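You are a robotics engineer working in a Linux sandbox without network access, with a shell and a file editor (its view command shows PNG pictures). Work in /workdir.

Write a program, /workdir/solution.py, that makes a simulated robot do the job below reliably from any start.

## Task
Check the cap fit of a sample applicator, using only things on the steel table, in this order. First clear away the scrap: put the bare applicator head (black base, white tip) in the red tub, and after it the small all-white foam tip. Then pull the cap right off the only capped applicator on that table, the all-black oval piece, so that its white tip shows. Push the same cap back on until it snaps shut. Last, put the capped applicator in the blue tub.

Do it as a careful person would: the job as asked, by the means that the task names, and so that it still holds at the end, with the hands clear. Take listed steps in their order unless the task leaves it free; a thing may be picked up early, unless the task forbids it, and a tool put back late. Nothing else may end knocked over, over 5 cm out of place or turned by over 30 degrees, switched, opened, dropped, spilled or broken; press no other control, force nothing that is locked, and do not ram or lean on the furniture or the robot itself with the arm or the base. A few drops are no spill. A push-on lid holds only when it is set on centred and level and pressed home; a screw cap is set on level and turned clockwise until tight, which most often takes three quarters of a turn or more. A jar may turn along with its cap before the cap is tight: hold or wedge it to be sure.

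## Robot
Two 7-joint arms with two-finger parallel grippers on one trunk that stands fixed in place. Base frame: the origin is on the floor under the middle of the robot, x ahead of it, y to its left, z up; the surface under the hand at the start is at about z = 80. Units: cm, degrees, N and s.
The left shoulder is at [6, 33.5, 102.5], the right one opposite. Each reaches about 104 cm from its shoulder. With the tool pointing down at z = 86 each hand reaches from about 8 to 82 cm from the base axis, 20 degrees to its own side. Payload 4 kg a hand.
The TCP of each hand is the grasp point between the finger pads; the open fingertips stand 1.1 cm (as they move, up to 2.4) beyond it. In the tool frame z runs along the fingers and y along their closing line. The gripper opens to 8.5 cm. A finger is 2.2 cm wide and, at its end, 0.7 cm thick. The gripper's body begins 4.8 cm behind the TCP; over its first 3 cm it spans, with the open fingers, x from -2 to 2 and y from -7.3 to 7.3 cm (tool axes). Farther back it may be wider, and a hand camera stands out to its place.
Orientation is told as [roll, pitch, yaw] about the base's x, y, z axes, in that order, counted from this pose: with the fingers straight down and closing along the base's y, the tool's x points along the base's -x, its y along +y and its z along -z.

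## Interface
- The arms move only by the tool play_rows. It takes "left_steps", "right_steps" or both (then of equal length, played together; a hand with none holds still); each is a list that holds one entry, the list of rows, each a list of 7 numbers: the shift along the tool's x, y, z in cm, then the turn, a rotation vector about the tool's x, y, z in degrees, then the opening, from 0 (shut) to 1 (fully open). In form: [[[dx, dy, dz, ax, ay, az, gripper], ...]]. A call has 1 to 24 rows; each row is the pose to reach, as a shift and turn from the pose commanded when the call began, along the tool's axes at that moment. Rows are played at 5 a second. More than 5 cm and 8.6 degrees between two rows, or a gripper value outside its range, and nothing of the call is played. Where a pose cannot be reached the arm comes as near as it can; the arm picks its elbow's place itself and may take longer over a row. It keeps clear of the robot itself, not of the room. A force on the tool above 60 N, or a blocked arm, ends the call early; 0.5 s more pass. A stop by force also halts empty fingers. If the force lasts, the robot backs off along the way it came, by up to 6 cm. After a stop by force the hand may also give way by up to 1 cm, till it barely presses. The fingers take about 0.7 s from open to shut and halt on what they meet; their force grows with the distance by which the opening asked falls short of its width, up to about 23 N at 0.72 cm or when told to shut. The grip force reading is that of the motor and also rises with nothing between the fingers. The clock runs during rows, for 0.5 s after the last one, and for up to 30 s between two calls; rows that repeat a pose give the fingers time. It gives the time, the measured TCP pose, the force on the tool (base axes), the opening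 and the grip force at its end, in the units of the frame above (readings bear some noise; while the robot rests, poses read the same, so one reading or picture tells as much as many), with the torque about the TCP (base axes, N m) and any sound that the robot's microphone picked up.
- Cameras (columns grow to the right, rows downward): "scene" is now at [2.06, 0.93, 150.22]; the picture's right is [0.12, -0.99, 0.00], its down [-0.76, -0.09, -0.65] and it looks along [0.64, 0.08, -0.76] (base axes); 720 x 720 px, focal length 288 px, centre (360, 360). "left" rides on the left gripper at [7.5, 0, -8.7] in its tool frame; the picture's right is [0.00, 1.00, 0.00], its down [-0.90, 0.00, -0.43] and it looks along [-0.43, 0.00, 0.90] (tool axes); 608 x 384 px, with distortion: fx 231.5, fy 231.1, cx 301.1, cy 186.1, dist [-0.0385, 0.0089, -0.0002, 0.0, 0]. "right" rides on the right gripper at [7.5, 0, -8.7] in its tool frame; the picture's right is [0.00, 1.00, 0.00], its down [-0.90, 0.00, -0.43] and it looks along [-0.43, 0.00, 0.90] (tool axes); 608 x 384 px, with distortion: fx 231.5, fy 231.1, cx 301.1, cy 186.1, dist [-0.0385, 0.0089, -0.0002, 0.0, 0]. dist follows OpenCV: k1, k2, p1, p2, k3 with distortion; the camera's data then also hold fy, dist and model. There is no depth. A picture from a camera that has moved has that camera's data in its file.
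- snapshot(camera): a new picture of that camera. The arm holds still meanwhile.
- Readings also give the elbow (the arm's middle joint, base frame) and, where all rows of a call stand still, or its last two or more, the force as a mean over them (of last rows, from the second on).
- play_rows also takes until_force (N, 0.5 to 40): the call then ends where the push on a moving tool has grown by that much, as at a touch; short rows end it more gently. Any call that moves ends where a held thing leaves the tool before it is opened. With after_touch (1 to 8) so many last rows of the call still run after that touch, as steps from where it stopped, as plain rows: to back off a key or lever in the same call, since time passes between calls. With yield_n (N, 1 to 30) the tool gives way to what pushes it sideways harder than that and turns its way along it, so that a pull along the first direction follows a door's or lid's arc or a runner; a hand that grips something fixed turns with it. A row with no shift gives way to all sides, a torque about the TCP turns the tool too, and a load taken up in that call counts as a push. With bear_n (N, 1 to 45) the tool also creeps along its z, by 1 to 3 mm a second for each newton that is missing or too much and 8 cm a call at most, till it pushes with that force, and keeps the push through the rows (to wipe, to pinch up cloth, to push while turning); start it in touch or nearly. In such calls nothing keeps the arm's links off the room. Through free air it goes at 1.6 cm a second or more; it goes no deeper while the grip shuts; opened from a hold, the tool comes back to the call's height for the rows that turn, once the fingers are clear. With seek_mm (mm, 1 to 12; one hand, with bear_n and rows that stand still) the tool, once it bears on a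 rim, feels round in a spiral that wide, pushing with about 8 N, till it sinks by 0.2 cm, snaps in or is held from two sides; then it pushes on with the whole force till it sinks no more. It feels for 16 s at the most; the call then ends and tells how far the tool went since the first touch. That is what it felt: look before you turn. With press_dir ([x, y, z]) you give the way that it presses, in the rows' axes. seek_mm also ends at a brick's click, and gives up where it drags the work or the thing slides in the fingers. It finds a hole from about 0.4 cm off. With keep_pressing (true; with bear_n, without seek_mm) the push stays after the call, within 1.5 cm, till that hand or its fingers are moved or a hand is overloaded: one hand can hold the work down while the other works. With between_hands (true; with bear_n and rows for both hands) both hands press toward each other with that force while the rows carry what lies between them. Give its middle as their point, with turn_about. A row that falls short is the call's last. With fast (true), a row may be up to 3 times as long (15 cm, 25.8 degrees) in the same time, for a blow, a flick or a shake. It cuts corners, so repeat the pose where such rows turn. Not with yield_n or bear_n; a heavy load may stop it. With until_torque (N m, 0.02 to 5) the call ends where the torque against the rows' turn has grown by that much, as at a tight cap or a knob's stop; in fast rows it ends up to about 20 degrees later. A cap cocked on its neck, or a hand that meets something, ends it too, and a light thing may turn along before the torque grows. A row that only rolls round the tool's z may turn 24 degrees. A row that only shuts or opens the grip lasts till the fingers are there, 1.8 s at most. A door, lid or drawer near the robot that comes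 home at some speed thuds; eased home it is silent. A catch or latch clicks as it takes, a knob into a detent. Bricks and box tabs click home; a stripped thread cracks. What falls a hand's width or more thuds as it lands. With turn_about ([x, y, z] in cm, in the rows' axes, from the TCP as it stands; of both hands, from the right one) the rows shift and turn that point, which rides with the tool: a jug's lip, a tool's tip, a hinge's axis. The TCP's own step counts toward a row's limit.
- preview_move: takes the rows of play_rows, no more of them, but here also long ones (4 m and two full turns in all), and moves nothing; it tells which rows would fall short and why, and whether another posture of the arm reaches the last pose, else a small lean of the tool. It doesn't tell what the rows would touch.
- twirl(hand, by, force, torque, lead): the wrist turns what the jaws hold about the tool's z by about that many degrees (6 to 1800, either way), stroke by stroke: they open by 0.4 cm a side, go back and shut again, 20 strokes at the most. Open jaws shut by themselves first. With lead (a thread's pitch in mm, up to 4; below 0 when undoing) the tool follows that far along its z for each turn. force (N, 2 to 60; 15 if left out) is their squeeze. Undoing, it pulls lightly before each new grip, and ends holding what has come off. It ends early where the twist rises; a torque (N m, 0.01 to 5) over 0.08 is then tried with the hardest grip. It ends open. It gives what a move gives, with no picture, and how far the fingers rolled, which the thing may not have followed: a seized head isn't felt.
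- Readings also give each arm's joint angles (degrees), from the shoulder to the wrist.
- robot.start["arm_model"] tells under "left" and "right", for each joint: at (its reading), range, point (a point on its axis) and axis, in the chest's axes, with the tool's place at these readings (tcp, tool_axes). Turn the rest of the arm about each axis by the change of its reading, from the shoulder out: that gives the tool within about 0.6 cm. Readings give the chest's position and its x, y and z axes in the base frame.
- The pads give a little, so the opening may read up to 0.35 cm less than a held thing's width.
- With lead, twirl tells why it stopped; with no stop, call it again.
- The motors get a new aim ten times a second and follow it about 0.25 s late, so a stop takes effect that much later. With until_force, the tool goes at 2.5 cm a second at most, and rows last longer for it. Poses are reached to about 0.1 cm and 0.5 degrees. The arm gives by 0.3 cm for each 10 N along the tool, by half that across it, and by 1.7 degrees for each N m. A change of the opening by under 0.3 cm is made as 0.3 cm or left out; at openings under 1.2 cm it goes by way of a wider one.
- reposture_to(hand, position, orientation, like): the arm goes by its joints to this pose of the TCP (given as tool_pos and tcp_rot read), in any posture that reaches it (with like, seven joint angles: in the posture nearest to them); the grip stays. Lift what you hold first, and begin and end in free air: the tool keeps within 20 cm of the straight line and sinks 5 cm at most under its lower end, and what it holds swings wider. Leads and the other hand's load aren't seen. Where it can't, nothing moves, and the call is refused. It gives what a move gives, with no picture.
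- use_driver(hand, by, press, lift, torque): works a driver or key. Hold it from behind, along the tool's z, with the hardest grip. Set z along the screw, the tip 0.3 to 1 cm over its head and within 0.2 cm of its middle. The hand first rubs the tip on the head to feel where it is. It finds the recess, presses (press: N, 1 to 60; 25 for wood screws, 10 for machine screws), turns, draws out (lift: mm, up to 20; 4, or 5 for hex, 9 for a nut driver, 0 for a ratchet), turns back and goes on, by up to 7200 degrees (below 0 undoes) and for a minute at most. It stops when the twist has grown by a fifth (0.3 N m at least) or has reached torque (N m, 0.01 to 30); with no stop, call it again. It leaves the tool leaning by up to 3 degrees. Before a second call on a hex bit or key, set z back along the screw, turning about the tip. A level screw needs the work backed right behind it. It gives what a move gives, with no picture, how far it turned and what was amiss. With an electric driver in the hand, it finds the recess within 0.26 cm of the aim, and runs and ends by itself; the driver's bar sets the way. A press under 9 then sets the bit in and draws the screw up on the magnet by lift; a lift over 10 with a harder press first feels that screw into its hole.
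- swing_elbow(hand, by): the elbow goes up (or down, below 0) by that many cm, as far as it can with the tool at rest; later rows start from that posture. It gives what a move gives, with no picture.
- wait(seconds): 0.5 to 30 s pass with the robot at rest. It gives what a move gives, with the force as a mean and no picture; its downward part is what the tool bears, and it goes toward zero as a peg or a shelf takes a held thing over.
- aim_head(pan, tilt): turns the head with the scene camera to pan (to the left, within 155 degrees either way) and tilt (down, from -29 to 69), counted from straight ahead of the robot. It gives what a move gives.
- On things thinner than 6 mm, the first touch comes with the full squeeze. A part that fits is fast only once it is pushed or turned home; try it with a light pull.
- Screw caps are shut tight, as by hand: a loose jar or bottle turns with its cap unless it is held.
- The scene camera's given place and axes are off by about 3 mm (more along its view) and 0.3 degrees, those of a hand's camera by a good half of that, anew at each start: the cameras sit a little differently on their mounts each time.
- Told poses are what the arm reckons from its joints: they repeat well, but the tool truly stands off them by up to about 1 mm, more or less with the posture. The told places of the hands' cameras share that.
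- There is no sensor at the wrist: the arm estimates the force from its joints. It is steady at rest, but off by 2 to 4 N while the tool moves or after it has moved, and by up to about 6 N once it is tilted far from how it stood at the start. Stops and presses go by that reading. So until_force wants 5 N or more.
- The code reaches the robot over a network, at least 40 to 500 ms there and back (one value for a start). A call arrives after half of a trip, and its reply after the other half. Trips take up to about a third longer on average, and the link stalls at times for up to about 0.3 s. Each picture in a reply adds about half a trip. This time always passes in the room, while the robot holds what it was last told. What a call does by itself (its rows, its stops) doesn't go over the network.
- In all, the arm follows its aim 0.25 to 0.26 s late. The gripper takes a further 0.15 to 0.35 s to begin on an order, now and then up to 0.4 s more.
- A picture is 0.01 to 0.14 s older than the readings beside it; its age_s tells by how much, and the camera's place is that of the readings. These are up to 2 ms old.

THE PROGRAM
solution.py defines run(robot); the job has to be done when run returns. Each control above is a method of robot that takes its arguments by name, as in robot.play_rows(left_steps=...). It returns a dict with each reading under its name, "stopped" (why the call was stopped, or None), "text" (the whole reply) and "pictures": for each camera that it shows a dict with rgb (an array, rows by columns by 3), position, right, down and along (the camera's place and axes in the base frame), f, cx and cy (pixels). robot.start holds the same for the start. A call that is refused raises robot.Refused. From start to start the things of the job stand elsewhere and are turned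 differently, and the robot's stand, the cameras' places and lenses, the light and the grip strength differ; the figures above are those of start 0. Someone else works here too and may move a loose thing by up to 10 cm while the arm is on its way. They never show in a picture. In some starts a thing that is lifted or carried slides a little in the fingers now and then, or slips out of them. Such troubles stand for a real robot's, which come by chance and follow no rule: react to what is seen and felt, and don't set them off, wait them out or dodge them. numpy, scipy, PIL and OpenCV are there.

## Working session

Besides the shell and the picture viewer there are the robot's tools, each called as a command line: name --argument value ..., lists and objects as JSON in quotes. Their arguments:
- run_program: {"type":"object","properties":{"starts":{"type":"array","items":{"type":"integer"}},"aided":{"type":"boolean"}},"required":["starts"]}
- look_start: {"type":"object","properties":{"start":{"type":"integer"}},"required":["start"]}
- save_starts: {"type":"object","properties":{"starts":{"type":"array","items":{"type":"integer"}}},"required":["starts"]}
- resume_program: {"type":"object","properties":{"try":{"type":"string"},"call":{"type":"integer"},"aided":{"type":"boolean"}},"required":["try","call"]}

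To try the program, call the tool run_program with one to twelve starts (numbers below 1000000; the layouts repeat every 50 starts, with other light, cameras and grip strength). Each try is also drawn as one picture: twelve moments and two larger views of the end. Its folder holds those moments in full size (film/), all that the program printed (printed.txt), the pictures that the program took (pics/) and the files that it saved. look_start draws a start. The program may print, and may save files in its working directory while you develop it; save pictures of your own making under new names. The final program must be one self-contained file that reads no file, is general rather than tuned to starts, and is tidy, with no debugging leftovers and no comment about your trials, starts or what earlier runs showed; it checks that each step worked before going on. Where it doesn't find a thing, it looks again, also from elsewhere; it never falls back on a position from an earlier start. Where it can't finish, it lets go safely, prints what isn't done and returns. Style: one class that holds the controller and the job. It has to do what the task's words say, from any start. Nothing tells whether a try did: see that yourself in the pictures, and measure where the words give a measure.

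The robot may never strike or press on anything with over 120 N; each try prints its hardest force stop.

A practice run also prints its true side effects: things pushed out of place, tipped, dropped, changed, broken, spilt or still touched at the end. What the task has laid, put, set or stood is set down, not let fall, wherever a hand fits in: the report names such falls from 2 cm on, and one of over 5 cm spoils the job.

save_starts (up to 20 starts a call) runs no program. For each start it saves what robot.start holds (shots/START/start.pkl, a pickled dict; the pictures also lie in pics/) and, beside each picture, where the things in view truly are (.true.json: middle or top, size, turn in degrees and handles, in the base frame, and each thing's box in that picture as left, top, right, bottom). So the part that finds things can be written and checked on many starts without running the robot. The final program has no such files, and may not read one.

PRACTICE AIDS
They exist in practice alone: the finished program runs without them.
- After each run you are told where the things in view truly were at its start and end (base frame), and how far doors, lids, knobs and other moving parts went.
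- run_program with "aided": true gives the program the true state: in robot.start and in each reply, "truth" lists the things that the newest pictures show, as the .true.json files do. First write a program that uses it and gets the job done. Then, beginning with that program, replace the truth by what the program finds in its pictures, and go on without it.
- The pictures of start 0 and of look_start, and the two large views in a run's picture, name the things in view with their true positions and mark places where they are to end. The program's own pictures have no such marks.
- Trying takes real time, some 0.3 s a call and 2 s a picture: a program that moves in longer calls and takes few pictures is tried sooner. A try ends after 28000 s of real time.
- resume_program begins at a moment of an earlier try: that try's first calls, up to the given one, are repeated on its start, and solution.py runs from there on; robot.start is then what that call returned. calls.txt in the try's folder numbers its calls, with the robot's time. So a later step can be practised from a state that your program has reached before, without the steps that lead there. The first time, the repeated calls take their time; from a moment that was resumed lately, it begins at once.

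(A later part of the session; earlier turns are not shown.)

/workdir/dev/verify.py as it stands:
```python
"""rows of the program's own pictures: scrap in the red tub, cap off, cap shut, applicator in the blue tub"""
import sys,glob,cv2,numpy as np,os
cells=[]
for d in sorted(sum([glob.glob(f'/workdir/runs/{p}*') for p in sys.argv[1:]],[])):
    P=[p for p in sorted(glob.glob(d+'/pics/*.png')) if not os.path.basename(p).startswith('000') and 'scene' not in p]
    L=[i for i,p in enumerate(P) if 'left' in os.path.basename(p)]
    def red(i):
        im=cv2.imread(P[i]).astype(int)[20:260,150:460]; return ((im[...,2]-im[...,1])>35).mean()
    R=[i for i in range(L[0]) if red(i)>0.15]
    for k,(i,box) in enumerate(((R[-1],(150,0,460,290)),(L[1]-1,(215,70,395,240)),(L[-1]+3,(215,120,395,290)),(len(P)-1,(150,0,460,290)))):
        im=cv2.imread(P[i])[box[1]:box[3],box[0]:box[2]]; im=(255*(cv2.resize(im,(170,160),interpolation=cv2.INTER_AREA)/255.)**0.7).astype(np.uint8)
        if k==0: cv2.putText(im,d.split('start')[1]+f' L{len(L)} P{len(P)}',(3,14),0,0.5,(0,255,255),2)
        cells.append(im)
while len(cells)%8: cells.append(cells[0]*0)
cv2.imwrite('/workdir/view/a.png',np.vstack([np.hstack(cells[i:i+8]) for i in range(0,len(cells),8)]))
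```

View /workdir/view/b.png

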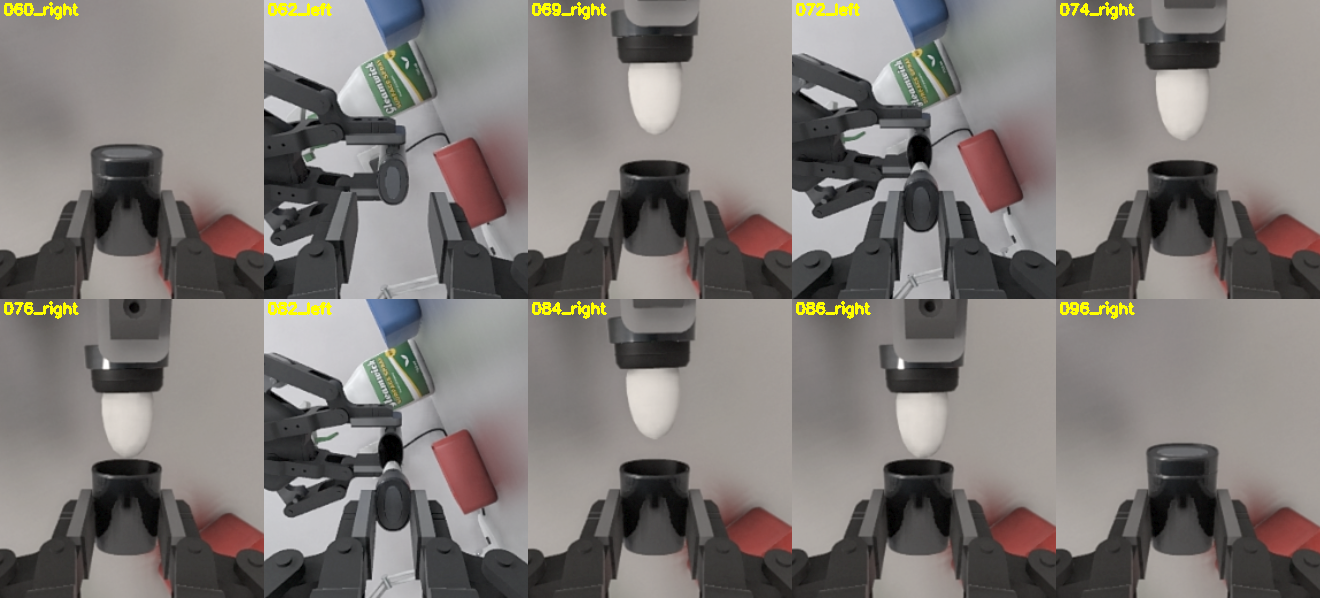

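run_program --starts '[286,287,288,289,290,291,292,293,294,295,296,297]'

```text
start 286: the program ran to its end; ended at 162 s after 90 calls; force stops 0; side effects: none; picture: runs/028_start286/film.png
truly, at the start (base frame, cm): applicator head middle [62.0, 9.8, 80.7], turned 0.0 degrees; reject tub middle [82.4, 1.6, 82.5], turned -81.0 degrees; spare white tip middle [68.0, 3.0, 80.6], turned 0.0 degrees; capped applicator middle [62.0, -10.2, 80.9], turned 0.0 degrees; sample tub middle [79.7, -26.2, 82.5], turned -157.0 degrees; black cap middle [62.0, -10.9, 80.9], turned 0.0 degrees
truly, at the end (base frame, cm): applicator head middle [82.4, 3.5, 81.1], turned -64.0 degrees; reject tub middle [82.4, 1.6, 82.5], turned -81.0 degrees; spare white tip middle [84.6, 0.0, 81.0], turned -89.0 degrees; capped applicator middle [80.6, -27.5, 81.3], turned -151.0 degrees; sample tub middle [79.7, -26.2, 82.5], turned -157.0 degrees; empty tray middle [70.6, -58.0, 80.7], turned -90.0 degrees
truly, parts that move: spray bottle trigger turns from 0 (shut) to 20 (open) degrees: -0 at the start, -0 to -0 on the way, -0 at the end; inspection lamp switch slides from 0 (shut) to 2 (open) mm: -0 at the start, -0 to -0 on the way, -0 at the end

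start 287: the program ran to its end; ended at 147 s after 85 calls; force stops 0; side effects: none; picture: runs/028_start287/film.png
truly, at the start (base frame, cm): applicator head middle [62.0, 9.8, 80.7], turned 0.0 degrees; reject tub middle [87.6, 13.7, 82.5], turned 95.0 degrees; spare white tip middle [68.0, 3.0, 80.6], turned 0.0 degrees; capped applicator middle [62.0, -10.2, 80.9], turned 0.0 degrees; sample tub middle [76.2, -22.8, 82.5], turned 167.0 degrees; black cap middle [62.0, -10.9, 80.9], turned 0.0 degrees
truly, at the end (base frame, cm): applicator head middle [90.0, 12.1, 81.1], turned -78.0 degrees; reject tub middle [87.6, 13.7, 82.5], turned 95.0 degrees; spare white tip middle [88.3, 13.8, 81.1], turned -89.0 degrees; capped applicator middle [75.3, -22.2, 81.3], turned -1.0 degrees; sample tub middle [76.2, -22.8, 82.5], turned 167.0 degrees; empty tray middle [70.6, -58.0, 80.7], turned -90.0 degrees
truly, parts that move: spray bottle trigger turns from 0 (shut) to 20 (open) degrees: -0 at the start, -0 to -0 on the way, -0 at the end; inspection lamp switch slides from 0 (shut) to 2 (open) mm: -0 at the start, -0 to -0 on the way, -0 at the end

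start 288: the program ran to its end; ended at 158 s after 85 calls; force stops 0; side effects: none; picture: runs/028_start288/film.png
truly, at the start (base frame, cm): applicator head middle [57.0, 9.8, 80.7], turned 0.0 degrees; reject tub middle [77.9, 12.9, 82.5], turned 13.0 degrees; spare white tip middle [63.0, 3.0, 80.6], turned 0.0 degrees; capped applicator middle [57.0, -10.2, 80.9], turned 0.0 degrees; sample tub middle [67.2, -24.7, 82.5], turned 98.0 degrees; black cap middle [57.0, -10.9, 80.9], turned 0.0 degrees
truly, at the end (base frame, cm): applicator head middle [75.4, 12.4, 81.1], turned -78.0 degrees; reject tub middle [77.9, 12.9, 82.5], turned 13.0 degrees; spare white tip middle [79.9, 14.3, 81.0], turned -59.0 degrees; capped applicator middle [67.1, -24.4, 81.3], turned -75.0 degrees; sample tub middle [67.2, -24.7, 82.5], turned 98.0 degrees; empty tray middle [65.6, -58.0, 80.7], turned -90.0 degrees; black cap middle [66.4, -24.6, 81.3], turned -75.0 degrees
truly, parts that move: inspection lamp switch slides from 0 (shut) to 2 (open) mm: -0 at the start, -0 to -0 on the way, -0 at the end; spray bottle trigger turns from 0 (shut) to 20 (open) degrees: -0 at the start, -0 to -0 on the way, -0 at the end

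start 289: the program ran to its end; ended at 196 s after 90 calls; force stops 0; side effects: none; picture: runs/028_start289/film.png
truly, at the start (base frame, cm): applicator head middle [62.0, 9.8, 80.7], turned 0.0 degrees; reject tub middle [81.4, 2.2, 82.5], turned -85.0 degrees; spare white tip middle [68.0, 3.0, 80.6], turned 0.0 degrees; capped applicator middle [62.0, -10.2, 80.9], turned 0.0 degrees; sample tub middle [71.9, -20.5, 82.5], turned 6.0 degrees; black cap middle [62.0, -10.9, 80.9], turned 0.0 degrees
truly, at the end (base frame, cm): applicator head middle [81.3, 4.2, 81.1], turned -63.0 degrees; reject tub middle [81.4, 2.2, 82.5], turned -86.0 degrees; capped applicator middle [72.0, -20.0, 81.3], turned 0.0 degrees; sample tub middle [71.9, -20.5, 82.5], turned 6.0 degrees; empty tray middle [70.6, -58.0, 80.7], turned -90.0 degrees
truly, parts that move: inspection lamp switch slides from 0 (shut) to 2 (open) mm: -0 at the start, -0 to -0 on the way, -0 at the end

start 290: the program ran to its end; ended at 169 s after 94 calls; force stops 0; side effects: none; picture: runs/028_start290/film.png
truly, at the start (base frame, cm): applicator head middle [62.0, 9.8, 80.7], turned 0.0 degrees; reject tub middle [88.7, 15.2, 82.5], turned 0.0 degrees; spare white tip middle [68.0, 3.0, 80.6], turned 0.0 degrees; capped applicator middle [62.0, -10.2, 80.9], turned 0.0 degrees; sample tub middle [74.0, -14.6, 82.5], turned 43.0 degrees; black cap middle [62.0, -10.9, 80.9], turned 0.0 degrees
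truly, at the end (base frame, cm): applicator head middle [89.3, 16.0, 81.1], turned -64.0 degrees; reject tub middle [88.7, 15.2, 82.5], turned 0.0 degrees; spare white tip middle [86.9, 17.1, 81.3], turned -153.0 degrees; capped applicator middle [75.2, -9.6, 81.3], turned -135.0 degrees; sample tub middle [74.7, -8.7, 82.5], turned 44.0 degrees; empty tray middle [70.6, -58.0, 80.7], turned -90.0 degrees
truly, parts that move: spray bottle trigger turns from 0 (shut) to 20 (open) degrees: -0 at the start, -0 to -0 on the way, -0 at the end; inspection lamp switch slides from 0 (shut) to 2 (open) mm: -0 at the start, -0 to -0 on the way, -0 at the end

start 291: the program ran to its end; ended at 160 s after 88 calls; force stops 0; side effects: none; picture: runs/028_start291/film.png
truly, at the start (base frame, cm): applicator head middle [62.0, 4.8, 80.7], turned 0.0 degrees; reject tub middle [76.5, 8.7, 82.5], turned 82.0 degrees; spare white tip middle [68.0, -2.0, 80.6], turned 0.0 degrees; capped applicator middle [62.0, -15.2, 80.9], turned 0.0 degrees; sample tub middle [79.8, -28.3, 82.5], turned -124.0 degrees; black cap middle [62.0, -15.9, 80.9], turned 0.0 degrees
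truly, at the end (base frame, cm): applicator head middle [76.1, 5.5, 81.1], turned -29.0 degrees; reject tub middle [76.5, 8.7, 82.5], turned 82.0 degrees; spare white tip middle [78.0, 10.5, 81.0], turned -79.0 degrees; capped applicator middle [81.0, -28.1, 81.3], turned -120.0 degrees; sample tub middle [79.8, -28.3, 82.5], turned -124.0 degrees; empty tray middle [70.6, -63.0, 80.7], turned -90.0 degrees
truly, parts that move: spray bottle trigger turns from 0 (shut) to 20 (open) degrees: -0 at the start, -0 to -0 on the way, -0 at the end; inspection lamp switch slides from 0 (shut) to 2 (open) mm: -0 at the start, -0 to -0 on the way, -0 at the end

start 292: the program ran to its end; ended at 149 s after 84 calls; force stops 0; side effects: none; picture: runs/028_start292/film.png
truly, at the start (base frame, cm): applicator head middle [57.0, 9.8, 80.7], turned 0.0 degrees; reject tub middle [83.2, 13.2, 82.5], turned 64.0 degrees; spare white tip middle [63.0, 3.0, 80.6], turned 0.0 degrees; capped applicator middle [57.0, -10.2, 80.9], turned 0.0 degrees; sample tub middle [72.3, -18.4, 82.5], turned 125.0 degrees; black cap middle [57.0, -10.9, 80.9], turned 0.0 degrees
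truly, at the end (base frame, cm): applicator head middle [81.9, 10.5, 81.1], turned -29.0 degrees; reject tub middle [83.2, 13.2, 82.5], turned 64.0 degrees; spare white tip middle [86.6, 13.9, 81.0], turned -78.0 degrees; capped applicator middle [72.9, -18.3, 81.3], turned -60.0 degrees; sample tub middle [72.3, -18.4, 82.5], turned 125.0 degrees; empty tray middle [65.6, -58.0, 80.7], turned -90.0 degrees
truly, parts that move: inspection lamp switch slides from 0 (shut) to 2 (open) mm: -0 at the start, -0 to -0 on the way, -0 at the end; spray bottle trigger turns from 0 (shut) to 20 (open) degrees: -0 at the start, -0 to -0 on the way, -0 at the end

start 293: the program ran to its end; ended at 158 s after 83 calls; force stops 0; side effects: none; picture: runs/028_start293/film.png
truly, at the start (base frame, cm): applicator head middle [57.9, -36.9, 80.7], turned -45.0 degrees; reject tub middle [77.1, -52.3, 82.5], turned -129.0 degrees; spare white tip middle [57.3, -46.0, 80.6], turned -45.0 degrees; capped applicator middle [43.7, -51.0, 80.9], turned -45.0 degrees; sample tub middle [48.3, -68.5, 82.5], turned -33.0 degrees; black cap middle [43.2, -51.5, 80.9], turned -45.0 degrees; spray bottle trigger middle [70.9, -69.9, 102.5], turned to -0.0 degrees (shut 0.0, open 20.0)
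truly, at the end (base frame, cm): reject tub middle [77.1, -52.3, 82.5], turned -129.0 degrees; capped applicator middle [48.5, -68.1, 81.3], turned -30.0 degrees; sample tub middle [48.3, -68.5, 82.5], turned -33.0 degrees; black cap middle [48.2, -68.8, 81.3], turned -30.0 degrees; empty tray middle [16.0, -90.9, 80.7], turned -135.0 degrees
truly, parts that move: spray bottle trigger turns from 0 (shut) to 20 (open) degrees: -0 at the start, -0 to -0 on the way, -0 at the end; inspection lamp switch slides from 0 (shut) to 2 (open) mm: -0 at the start, -0 to -0 on the way, -0 at the end

start 294: the program ran to its end; ended at 176 s after 86 calls; force stops 0; side effects: none; picture: runs/028_start294/film.png
truly, at the start (base frame, cm): applicator head middle [54.3, -33.3, 80.7], turned -45.0 degrees; reject tub middle [69.9, -47.6, 82.5], turned -11.0 degrees; spare white tip middle [53.7, -42.4, 80.6], turned -45.0 degrees; capped applicator middle [40.2, -47.5, 80.9], turned -45.0 degrees; sample tub middle [54.3, -59.2, 82.5], turned 19.0 degrees; black cap middle [39.7, -48.0, 80.9], turned -45.0 degrees; spray bottle trigger middle [67.4, -66.4, 102.5], turned to -0.0 degrees (shut 0.0, open 20.0); spray bottle middle [64.8, -69.0, 93.5], turned -135.0 degrees
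truly, at the end (base frame, cm): applicator head middle [70.7, -48.7, 81.1], turned 0.0 degrees; reject tub middle [69.9, -47.6, 82.5], turned -11.0 degrees; spare white tip middle [66.8, -47.8, 81.0], turned -60.0 degrees; capped applicator middle [54.2, -59.4, 81.3], turned -165.0 degrees; sample tub middle [54.3, -59.2, 82.5], turned 19.0 degrees; empty tray middle [12.5, -87.4, 80.7], turned -135.0 degrees; black cap middle [54.0, -58.7, 81.3], turned -165.0 degrees; spray bottle trigger middle [67.4, -66.4, 102.5], turned to -0.0 degrees (shut 0.0, open 20.0); spray bottle middle [64.8, -69.0, 93.5], turned -135.0 degrees; ink pad middle [48.1, -90.5, 80.8], turned -45.0 degrees
truly, parts that move: spray bottle trigger turns from 0 (shut) to 20 (open) degrees: -0 at the start, -0 to -0 on the way, -0 at the end; inspection lamp switch slides from 0 (shut) to 2 (open) mm: -0 at the start, -0 to -0 on the way, -0 at the end

start 295: the program ran to its end; ended at 158 s after 85 calls; force stops 0; side effects: none; picture: runs/028_start295/film.png
truly, at the start (base frame, cm): applicator head middle [62.0, 9.8, 80.7], turned 0.0 degrees; reject tub middle [81.0, 12.9, 82.5], turned 124.0 degrees; spare white tip middle [68.0, 3.0, 80.6], turned 0.0 degrees; capped applicator middle [62.0, -10.2, 80.9], turned 0.0 degrees; sample tub middle [69.1, -26.9, 82.5], turned 164.0 degrees; black cap middle [62.0, -10.9, 80.9], turned 0.0 degrees
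truly, at the end (base frame, cm): applicator head middle [80.0, 15.9, 81.1], turned -29.0 degrees; reject tub middle [81.0, 12.9, 82.5], turned 124.0 degrees; spare white tip middle [83.2, 13.3, 81.0], turned -59.0 degrees; capped applicator middle [69.1, -27.2, 81.3], turned 165.0 degrees; sample tub middle [69.1, -26.9, 82.5], turned 164.0 degrees; empty tray middle [70.6, -58.0, 80.7], turned -90.0 degrees; black cap middle [69.3, -26.5, 81.3], turned 165.0 degrees
truly, parts that move: spray bottle trigger turns from 0 (shut) to 20 (open) degrees: -0 at the start, -0 to -0 on the way, -0 at the end; inspection lamp switch slides from 0 (shut) to 2 (open) mm: -0 at the start, -0 to -0 on the way, -0 at the end

start 296: the program ran to its end; ended at 169 s after 84 calls; force stops 0; side effects: none; picture: runs/028_start296/film.png
truly, at the start (base frame, cm): applicator head middle [54.3, -33.3, 80.7], turned -45.0 degrees; reject tub middle [63.1, -51.9, 82.5], turned 160.0 degrees; spare white tip middle [53.7, -42.4, 80.6], turned -45.0 degrees; capped applicator middle [40.2, -47.5, 80.9], turned -45.0 degrees; sample tub middle [47.0, -67.6, 82.5], turned -37.0 degrees; black cap middle [39.7, -48.0, 80.9], turned -45.0 degrees; spray bottle trigger middle [67.4, -66.4, 102.5], turned to -0.0 degrees (shut 0.0, open 20.0); spray bottle middle [64.8, -69.0, 93.5], turned -135.0 degrees
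truly, at the end (base frame, cm): applicator head middle [59.8, -51.5, 81.1], turned -59.0 degrees; reject tub middle [63.1, -51.9, 82.5], turned 160.0 degrees; capped applicator middle [47.0, -67.7, 81.3], turned 150.0 degrees; sample tub middle [47.0, -67.6, 82.5], turned -37.0 degrees; black cap middle [47.3, -67.1, 81.3], turned 150.0 degrees; empty tray middle [12.5, -87.4, 80.7], turned -135.0 degrees; spray bottle trigger middle [67.4, -66.4, 102.5], turned to -0.0 degrees (shut 0.0, open 20.0); ink pad middle [48.1, -90.5, 80.8], turned -45.0 degrees; spray bottle middle [64.8, -69.0, 93.5], turned -135.0 degrees
truly, parts that move: spray bottle trigger turns from 0 (shut) to 20 (open) degrees: -0 at the start, -0 to -0 on the way, -0 at the end; inspection lamp switch slides from 0 (shut) to 2 (open) mm: -0 at the start, -0 to -0 on the way, -0 at the end

start 297: the program ran to its end; ended at 150 s after 84 calls; force stops 0; side effects: none; picture: runs/028_start297/film.png
truly, at the start (base frame, cm): applicator head middle [57.0, 14.8, 80.7], turned 0.0 degrees; reject tub middle [80.8, 13.3, 82.5], turned 125.0 degrees; spare white tip middle [63.0, 8.0, 80.6], turned 0.0 degrees; capped applicator middle [57.0, -5.2, 80.9], turned 0.0 degrees; sample tub middle [71.5, -19.3, 82.5], turned -8.0 degrees; black cap middle [57.0, -5.9, 80.9], turned 0.0 degrees; inspection lamp middle [81.7, 37.0, 102.8], turned -90.0 degrees
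truly, at the end (base frame, cm): applicator head middle [79.3, 15.9, 81.1], turned -27.0 degrees; reject tub middle [80.8, 13.3, 82.5], turned 125.0 degrees; capped applicator middle [71.5, -18.9, 81.3], turned 0.0 degrees; sample tub middle [71.5, -19.3, 82.5], turned -8.0 degrees; empty tray middle [65.6, -53.0, 80.7], turned -90.0 degrees
truly, parts that move: spray bottle trigger turns from 0 (shut) to 20 (open) degrees: -0 at the start, -0 to -0 on the way, -0 at the end; inspection lamp switch slides from 0 (shut) to 2 (open) mm: -0 at the start, -0 to -0 on the way, -0 at the end
```

```bash
cd /workdir && cat runs/028*/printed.txt; OMP_NUM_THREADS=1 python3 dev/verify.py 028
```

```text
(no output)
```

View /workdir/view/a.png

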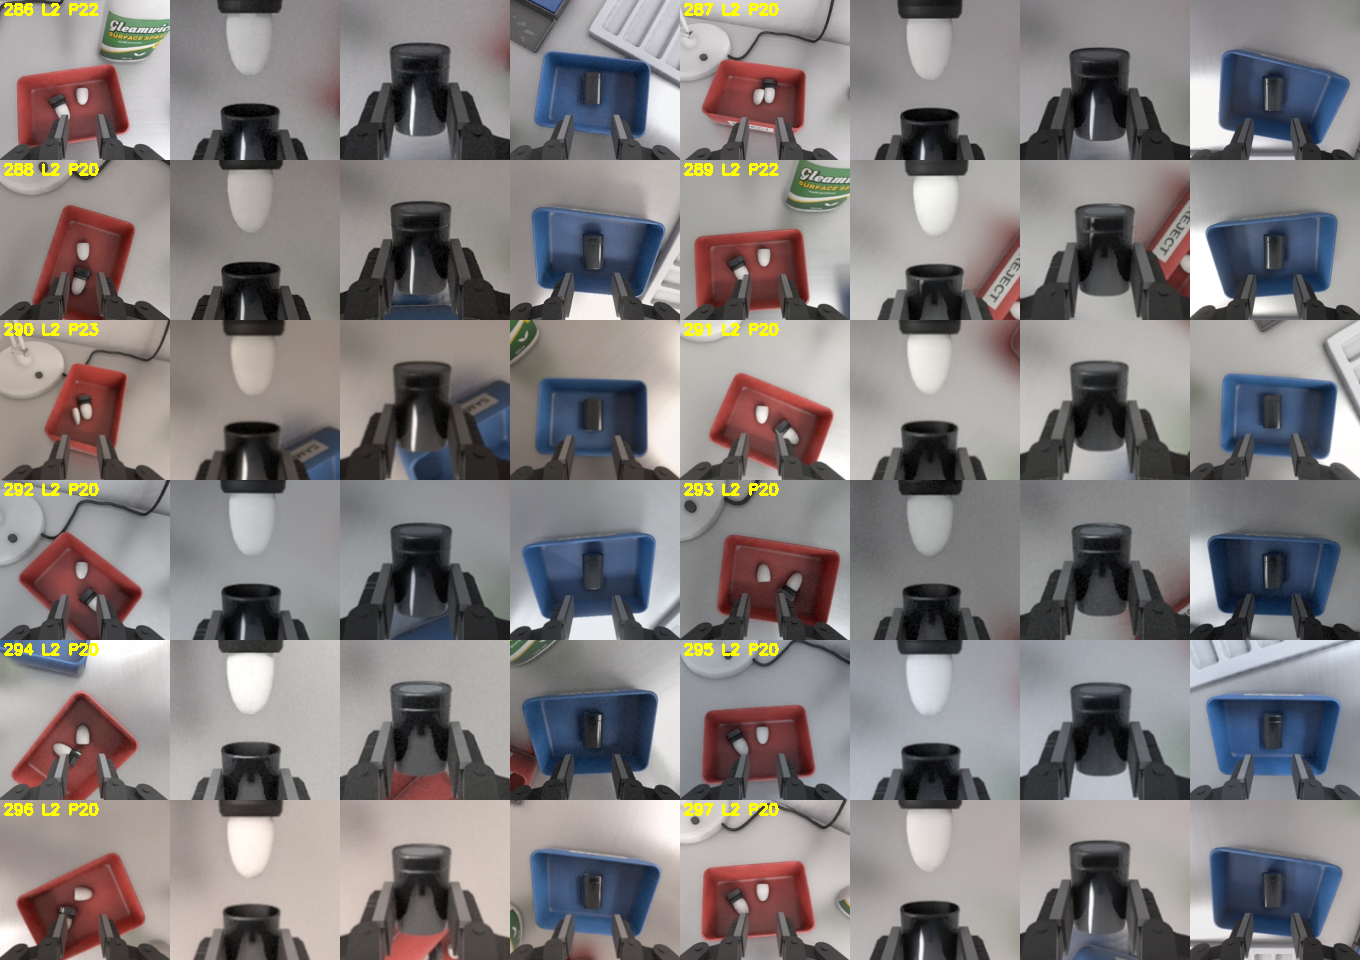

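```bash
cd /workdir && cat > dev/strip.py <<'E'
import cv2,glob,numpy as np,sys
rows=[]
for d in sys.argv[1:]:
    P=[p for p in sorted(glob.glob(f'/workdir/runs/{d}/pics/*.png')) if '/000' not in p and 'scene' not in p and 'left' not in p]
    cells=[]
    for p in P:
        im=cv2.imread(p)[0:330,130:480]; im=cv2.resize(im,(150,141),interpolation=cv2.INTER_AREA); im=(255*(im/255.)**0.7).astype(np.uint8)
        cv2.putText(im,d[-3:]+' '+p.split('/')[-1][:3],(3,14),0,0.5,(0,255,255),2); cells.append(im)
    while len(cells)%11: cells.append(cells[0]*0)
    rows+=[np.hstack(cells[i:i+11]) for i in range(0,len(cells),11)]
cv2.imwrite('/workdir/view/b.png',np.vstack(rows))
E
python3 dev/strip.py 028_start290 028_start286 028_start289
```

```text
(no output)
```

View /workdir/view/b.png

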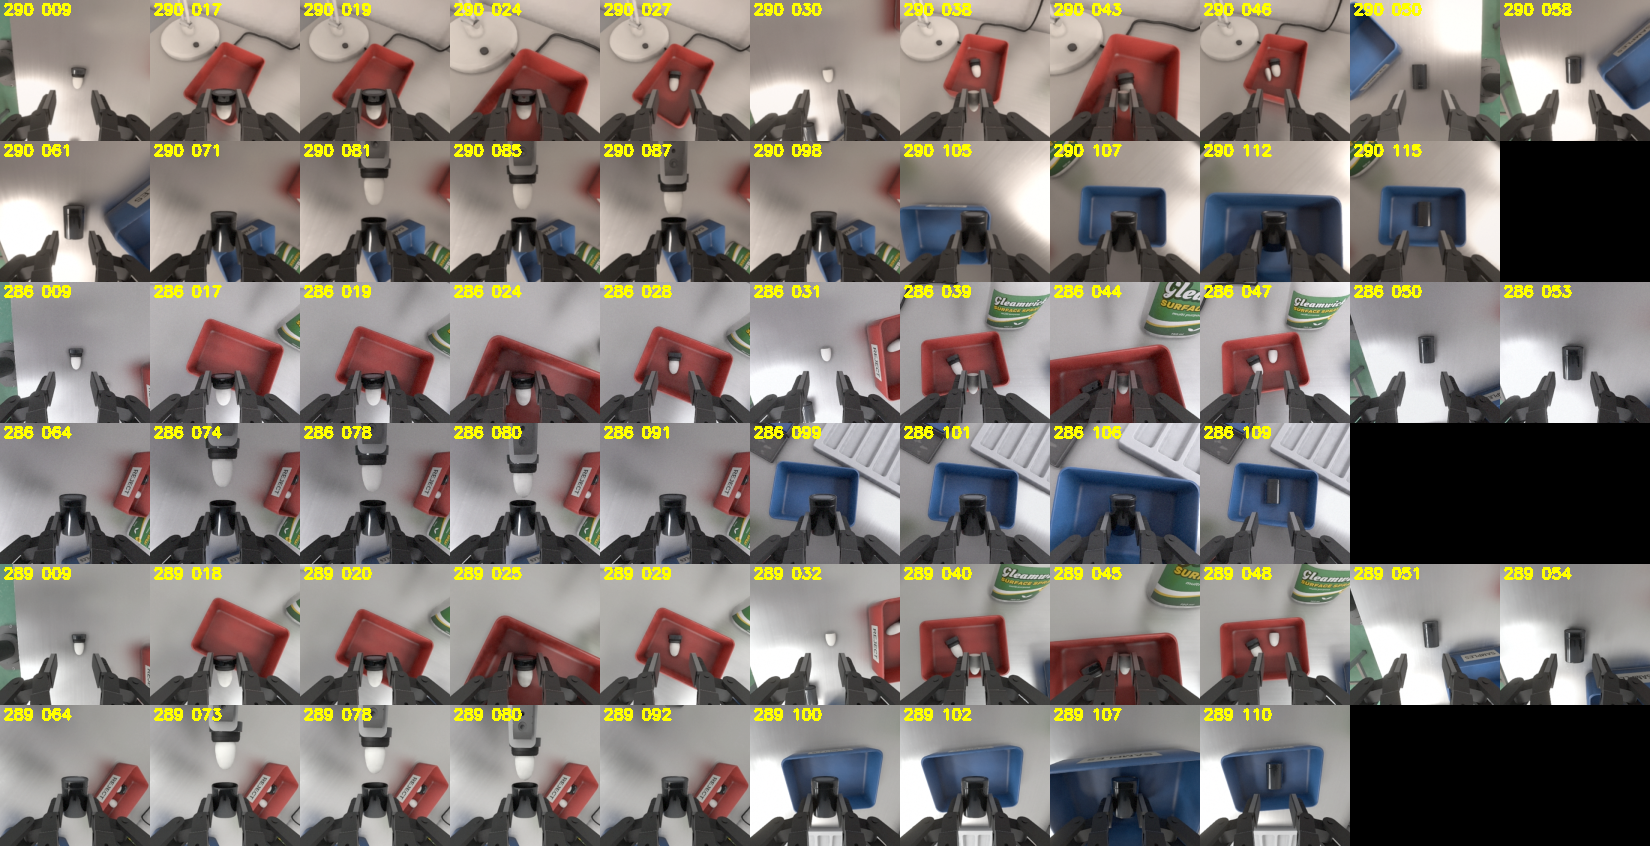

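run_program --starts '[298,299,1300,2407,3513,4621,5734,6840,7943,8016,9128,10231]'

```text
start 298: the program ran to its end; ended at 176 s after 85 calls; force stops 0; side effects: none; picture: runs/029_start298/film.png
truly, at the start (base frame, cm): applicator head middle [67.0, 4.8, 80.7], turned 0.0 degrees; reject tub middle [91.7, 10.6, 82.5], turned -6.0 degrees; spare white tip middle [73.0, -2.0, 80.6], turned 0.0 degrees; capped applicator middle [67.0, -15.2, 80.9], turned 0.0 degrees; sample tub middle [79.5, -27.4, 82.5], turned -62.0 degrees; black cap middle [67.0, -15.9, 80.9], turned 0.0 degrees
truly, at the end (base frame, cm): applicator head middle [93.0, 10.7, 81.1], turned -59.0 degrees; reject tub middle [91.7, 10.6, 82.5], turned -6.0 degrees; spare white tip middle [91.7, 12.6, 81.0], turned -51.0 degrees; capped applicator middle [79.7, -27.2, 81.3], turned -61.0 degrees; sample tub middle [79.5, -27.4, 82.5], turned -62.0 degrees
truly, parts that move: spray bottle trigger turns from 0 (shut) to 20 (open) degrees: -0 at the start, -0 to -0 on the way, -0 at the end; inspection lamp switch slides from 0 (shut) to 2 (open) mm: -0 at the start, -0 to -0 on the way, -0 at the end

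start 299: the program ran to its end; ended at 163 s after 85 calls; force stops 0; side effects: none; picture: runs/029_start299/film.png
truly, at the start (base frame, cm): applicator head middle [62.0, 9.8, 80.7], turned 0.0 degrees; reject tub middle [80.4, -5.5, 82.5], turned 94.0 degrees; spare white tip middle [68.0, 3.0, 80.6], turned 0.0 degrees; capped applicator middle [62.0, -10.2, 80.9], turned 0.0 degrees; sample tub middle [80.6, -22.8, 82.5], turned -25.0 degrees; black cap middle [62.0, -10.9, 80.9], turned 0.0 degrees
truly, at the end (base frame, cm): applicator head middle [80.4, -3.6, 81.1], turned -59.0 degrees; reject tub middle [80.4, -5.5, 82.5], turned 94.0 degrees; spare white tip middle [81.7, -8.8, 81.0], turned -108.0 degrees; capped applicator middle [80.2, -21.7, 81.3], turned -31.0 degrees; sample tub middle [80.6, -22.8, 82.5], turned -25.0 degrees; empty tray middle [70.6, -58.0, 80.7], turned -90.0 degrees
truly, parts that move: spray bottle trigger turns from 0 (shut) to 20 (open) degrees: -0 at the start, -0 to -0 on the way, -0 at the end; inspection lamp switch slides from 0 (shut) to 2 (open) mm: -0 at the start, -0 to -0 on the way, -0 at the end

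start 1300: the program ran to its end; ended at 164 s after 95 calls; force stops 0; side effects: none; picture: runs/029_start1300/film.png
truly, at the start (base frame, cm): applicator head middle [57.0, 9.8, 80.7], turned 0.0 degrees; reject tub middle [81.6, 12.8, 82.5], turned 57.0 degrees; spare white tip middle [63.0, 3.0, 80.6], turned 0.0 degrees; capped applicator middle [57.0, -10.2, 80.9], turned 0.0 degrees; sample tub middle [73.4, -13.9, 82.5], turned 38.0 degrees; black cap middle [57.0, -10.9, 80.9], turned 0.0 degrees; inspection lamp middle [81.7, 32.0, 102.8], turned -90.0 degrees
truly, at the end (base frame, cm): applicator head middle [81.7, 11.0, 81.6], turned 53.0 degrees; reject tub middle [81.6, 12.8, 82.5], turned 57.0 degrees; spare white tip middle [84.7, 15.6, 81.0], turned -45.0 degrees; capped applicator middle [73.4, -14.0, 81.3], turned -135.0 degrees; sample tub middle [73.4, -13.9, 82.5], turned 38.0 degrees; empty tray middle [65.6, -58.0, 80.7], turned -90.0 degrees
truly, parts that move: inspection lamp switch slides from 0 (shut) to 2 (open) mm: -0 at the start, -0 to -0 on the way, -0 at the end; spray bottle trigger turns from 0 (shut) to 20 (open) degrees: -0 at the start, -0 to -0 on the way, -0 at the end

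start 2407: the program ran to its end; ended at 148 s after 83 calls; force stops 0; side effects: none; picture: runs/029_start2407/film.png
truly, at the start (base frame, cm): applicator head middle [54.3, -33.4, 80.7], turned -45.0 degrees; reject tub middle [66.5, -49.6, 82.5], turned 64.0 degrees; spare white tip middle [53.7, -42.4, 80.6], turned -45.0 degrees; capped applicator middle [40.2, -47.5, 80.9], turned -45.0 degrees; sample tub middle [34.2, -62.0, 82.5], turned 162.0 degrees; black cap middle [39.7, -48.0, 80.9], turned -45.0 degrees; spray bottle middle [64.8, -69.0, 93.5], turned -135.0 degrees
truly, at the end (base frame, cm): applicator head middle [65.8, -52.1, 81.1], turned 30.0 degrees; reject tub middle [66.5, -49.6, 82.5], turned 64.0 degrees; capped applicator middle [34.2, -61.6, 81.3], turned -15.0 degrees; sample tub middle [34.2, -62.0, 82.5], turned 162.0 degrees; black cap middle [34.1, -62.3, 81.3], turned -15.0 degrees; empty tray middle [12.4, -87.4, 80.7], turned -135.0 degrees; ink pad middle [48.1, -90.5, 80.8], turned -45.0 degrees; spray bottle middle [64.8, -69.0, 93.5], turned -135.0 degrees
truly, parts that move: inspection lamp switch slides from 0 (shut) to 2 (open) mm: -0 at the start, -0 to -0 on the way, -0 at the end; spray bottle trigger turns from 0 (shut) to 20 (open) degrees: -0 at the start, -0 to -0 on the way, -0 at the end

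start 3513: the program ran to its end; ended at 199 s after 88 calls; force stops 0; side effects: none; picture: runs/029_start3513/film.png
truly, at the start (base frame, cm): applicator head middle [67.0, 9.8, 80.7], turned 0.0 degrees; reject tub middle [92.4, 8.1, 82.5], turned 11.0 degrees; spare white tip middle [73.0, 3.0, 80.6], turned 0.0 degrees; capped applicator middle [67.0, -10.2, 80.9], turned 0.0 degrees; sample tub middle [85.5, -12.5, 82.5], turned 32.0 degrees; black cap middle [67.0, -10.9, 80.9], turned 0.0 degrees
truly, at the end (base frame, cm): applicator head middle [89.4, 6.4, 81.1], turned -74.0 degrees; reject tub middle [92.4, 8.1, 82.5], turned 11.0 degrees; capped applicator middle [86.3, -14.1, 81.3], turned -94.0 degrees; sample tub middle [85.5, -12.5, 82.5], turned 32.0 degrees
truly, parts that move: spray bottle trigger turns from 0 (shut) to 20 (open) degrees: -0 at the start, -0 to -0 on the way, -0 at the end; inspection lamp switch slides from 0 (shut) to 2 (open) mm: -0 at the start, -0 to -0 on the way, -0 at the end

start 4621: the program ran to its end; ended at 201 s after 98 calls; force stops 0; side effects: none; picture: runs/029_start4621/film.png
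truly, at the start (base frame, cm): applicator head middle [57.0, 4.8, 80.7], turned 0.0 degrees; reject tub middle [77.7, 1.0, 82.5], turned 164.0 degrees; spare white tip middle [63.0, -2.0, 80.6], turned 0.0 degrees; capped applicator middle [57.0, -15.2, 80.9], turned 0.0 degrees; sample tub middle [69.3, -20.9, 82.5], turned 143.0 degrees; black cap middle [57.0, -15.9, 80.9], turned 0.0 degrees
truly, at the end (base frame, cm): applicator head middle [81.2, 1.5, 81.1], turned 149.0 degrees; reject tub middle [77.7, 1.0, 82.5], turned 164.0 degrees; spare white tip middle [75.8, 1.9, 81.0], turned -14.0 degrees; capped applicator middle [69.4, -20.5, 81.3], turned -30.0 degrees; sample tub middle [69.3, -20.9, 82.5], turned 143.0 degrees; empty tray middle [65.6, -63.0, 80.7], turned -90.0 degrees
truly, parts that move: spray bottle trigger turns from 0 (shut) to 20 (open) degrees: -0 at the start, -0 to -0 on the way, -0 at the end; inspection lamp switch slides from 0 (shut) to 2 (open) mm: -0 at the start, -0 to -0 on the way, -0 at the end

start 5734: the program ran to its end; ended at 157 s after 84 calls; force stops 0; side effects: none; picture: runs/029_start5734/film.png
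truly, at the start (base frame, cm): applicator head middle [54.3, -33.3, 80.7], turned -45.0 degrees; reject tub middle [70.5, -50.0, 82.5], turned 143.0 degrees; spare white tip middle [53.7, -42.4, 80.6], turned -45.0 degrees; capped applicator middle [40.2, -47.5, 80.9], turned -45.0 degrees; sample tub middle [47.6, -66.4, 82.5], turned -139.0 degrees; black cap middle [39.7, -48.0, 80.9], turned -45.0 degrees
truly, at the end (base frame, cm): applicator head middle [72.2, -51.1, 81.1], turned -60.0 degrees; reject tub middle [70.5, -50.0, 82.5], turned 143.0 degrees; spare white tip middle [70.0, -47.0, 81.0], turned -13.0 degrees; capped applicator middle [47.8, -66.9, 81.3], turned -135.0 degrees; sample tub middle [47.6, -66.4, 82.5], turned -139.0 degrees; black cap middle [47.2, -66.4, 81.3], turned -135.0 degrees; empty tray middle [12.5, -87.4, 80.7], turned -135.0 degrees; spray bottle trigger middle [67.4, -66.4, 102.5], turned to -0.0 degrees (shut 0.0, open 20.0); ink pad middle [48.1, -90.5, 80.8], turned -45.0 degrees; spray bottle middle [64.8, -69.0, 93.5], turned -135.0 degrees
truly, parts that move: spray bottle trigger turns from 0 (shut) to 20 (open) degrees: -0 at the start, -0 to -0 on the way, -0 at the end; inspection lamp switch slides from 0 (shut) to 2 (open) mm: -0 at the start, -0 to -0 on the way, -0 at the end

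start 6840: the program ran to its end; ended at 183 s after 99 calls; force stops 0; side effects: none; picture: runs/029_start6840/film.png
truly, at the start (base frame, cm): applicator head middle [62.0, 9.8, 80.7], turned 0.0 degrees; reject tub middle [88.7, 15.2, 82.5], turned 0.0 degrees; spare white tip middle [68.0, 3.0, 80.6], turned 0.0 degrees; capped applicator middle [62.0, -10.2, 80.9], turned 0.0 degrees; sample tub middle [74.0, -14.6, 82.5], turned 43.0 degrees; black cap middle [62.0, -10.9, 80.9], turned 0.0 degrees
truly, at the end (base frame, cm): applicator head middle [88.1, 16.5, 81.1], turned -48.0 degrees; reject tub middle [88.7, 15.2, 82.5], turned 0.0 degrees; capped applicator middle [74.3, -14.5, 81.3], turned -133.0 degrees; sample tub middle [74.0, -14.6, 82.5], turned 43.0 degrees; empty tray middle [70.6, -58.0, 80.7], turned -90.0 degrees
truly, parts that move: spray bottle trigger turns from 0 (shut) to 20 (open) degrees: -0 at the start, -0 to -0 on the way, -0 at the end; inspection lamp switch slides from 0 (shut) to 2 (open) mm: -0 at the start, -0 to -0 on the way, -0 at the end

start 7943: the program ran to its end; ended at 167 s after 82 calls; force stops 0; side effects: none; picture: runs/029_start7943/film.png
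truly, at the start (base frame, cm): applicator head middle [57.9, -36.9, 80.7], turned -45.0 degrees; reject tub middle [77.1, -52.3, 82.5], turned -129.0 degrees; spare white tip middle [57.3, -46.0, 80.6], turned -45.0 degrees; capped applicator middle [43.7, -51.0, 80.9], turned -45.0 degrees; sample tub middle [48.3, -68.5, 82.5], turned -33.0 degrees; black cap middle [43.2, -51.5, 80.9], turned -45.0 degrees; spray bottle trigger middle [70.9, -69.9, 102.5], turned to -0.0 degrees (shut 0.0, open 20.0)
truly, at the end (base frame, cm): reject tub middle [77.1, -52.3, 82.5], turned -129.0 degrees; capped applicator middle [48.4, -68.1, 81.3], turned -30.0 degrees; sample tub middle [48.3, -68.5, 82.5], turned -33.0 degrees; black cap middle [48.1, -68.8, 81.3], turned -30.0 degrees; empty tray middle [16.0, -90.9, 80.7], turned -135.0 degrees
truly, parts that move: spray bottle trigger turns from 0 (shut) to 20 (open) degrees: -0 at the start, -0 to -0 on the way, -0 at the end; inspection lamp switch slides from 0 (shut) to 2 (open) mm: -0 at the start, -0 to -0 on the way, -0 at the end

start 8016: the program ran to its end; ended at 208 s after 90 calls; force stops 0; side effects: none; picture: runs/029_start8016/film.png
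truly, at the start (base frame, cm): applicator head middle [57.0, 4.8, 80.7], turned 0.0 degrees; reject tub middle [51.9, -5.9, 82.5], turned 176.0 degrees; spare white tip middle [63.0, -2.0, 80.6], turned 0.0 degrees; capped applicator middle [57.0, -15.2, 80.9], turned 0.0 degrees; sample tub middle [75.3, -24.6, 82.5], turned -158.0 degrees; black cap middle [57.0, -15.9, 80.9], turned 0.0 degrees
truly, at the end (base frame, cm): applicator head middle [49.6, -6.9, 81.1], turned -14.0 degrees; reject tub middle [51.9, -5.9, 82.5], turned 176.0 degrees; spare white tip middle [54.1, -4.3, 81.0], turned 59.0 degrees; capped applicator middle [75.3, -25.0, 81.3], turned -165.0 degrees; sample tub middle [75.3, -24.6, 82.5], turned -158.0 degrees; empty tray middle [65.6, -63.0, 80.7], turned -90.0 degrees
truly, parts that move: inspection lamp switch slides from 0 (shut) to 2 (open) mm: -0 at the start, -0 to -0 on the way, -0 at the end; spray bottle trigger turns from 0 (shut) to 20 (open) degrees: -0 at the start, -0 to -0 on the way, -0 at the end

start 9128: the program ran to its end; ended at 212 s after 98 calls; force stops 0; side effects: none; picture: runs/029_start9128/film.png
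truly, at the start (base frame, cm): applicator head middle [62.0, 4.8, 80.7], turned 0.0 degrees; reject tub middle [83.6, -5.7, 82.5], turned -93.0 degrees; spare white tip middle [68.0, -2.0, 80.6], turned 0.0 degrees; capped applicator middle [62.0, -15.2, 80.9], turned 0.0 degrees; sample tub middle [70.8, -21.3, 82.5], turned -89.0 degrees; black cap middle [62.0, -15.9, 80.9], turned 0.0 degrees
truly, at the end (base frame, cm): applicator head middle [83.3, -3.6, 81.1], turned -75.0 degrees; reject tub middle [83.6, -5.7, 82.5], turned -93.0 degrees; capped applicator middle [71.0, -21.1, 81.3], turned -90.0 degrees; sample tub middle [70.8, -21.3, 82.5], turned -89.0 degrees; empty tray middle [70.6, -63.0, 80.7], turned -90.0 degrees
truly, parts that move: inspection lamp switch slides from 0 (shut) to 2 (open) mm: -0 at the start, -0 to -0 on the way, -0 at the end; spray bottle trigger turns from 0 (shut) to 20 (open) degrees: -0 at the start, -0 to -0 on the way, -0 at the end

start 10231: the program ran to its end; ended at 155 s after 82 calls; force stops 0; side effects: none; picture: runs/029_start10231/film.png
truly, at the start (base frame, cm): applicator head middle [54.3, -33.3, 80.7], turned -45.0 degrees; reject tub middle [74.8, -49.8, 82.5], turned 65.0 degrees; spare white tip middle [53.7, -42.4, 80.6], turned -45.0 degrees; capped applicator middle [40.2, -47.5, 80.9], turned -45.0 degrees; sample tub middle [52.8, -59.2, 82.5], turned 10.0 degrees; black cap middle [39.7, -48.0, 80.9], turned -45.0 degrees; spray bottle middle [64.8, -69.0, 93.5], turned -135.0 degrees
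truly, at the end (base frame, cm): applicator head middle [73.7, -52.2, 81.1], turned 34.0 degrees; reject tub middle [74.8, -49.8, 82.5], turned 65.0 degrees; spare white tip middle [76.9, -48.8, 81.0], turned 90.0 degrees; capped applicator middle [52.6, -58.6, 81.3], turned 15.0 degrees; sample tub middle [52.8, -59.2, 82.5], turned 10.0 degrees; empty tray middle [12.5, -87.4, 80.7], turned -135.0 degrees; black cap middle [52.8, -59.3, 81.3], turned 15.0 degrees; spray bottle trigger middle [67.4, -66.4, 102.5], turned to -0.0 degrees (shut 0.0, open 20.0); ink pad middle [48.1, -90.5, 80.8], turned -45.0 degrees; spray bottle middle [64.8, -69.0, 93.5], turned -135.0 degrees
truly, parts that move: spray bottle trigger turns from 0 (shut) to 20 (open) degrees: -0 at the start, -0 to -0 on the way, -0 at the end; inspection lamp switch slides from 0 (shut) to 2 (open) mm: -0 at the start, -0 to -0 on the way, -0 at the end
```

```bash
cd /workdir && cat runs/029*/printed.txt; OMP_NUM_THREADS=1 python3 dev/verify.py 029; python3 dev/strip.py 029_start1300 029_start6840
```

```text
(no output)
```

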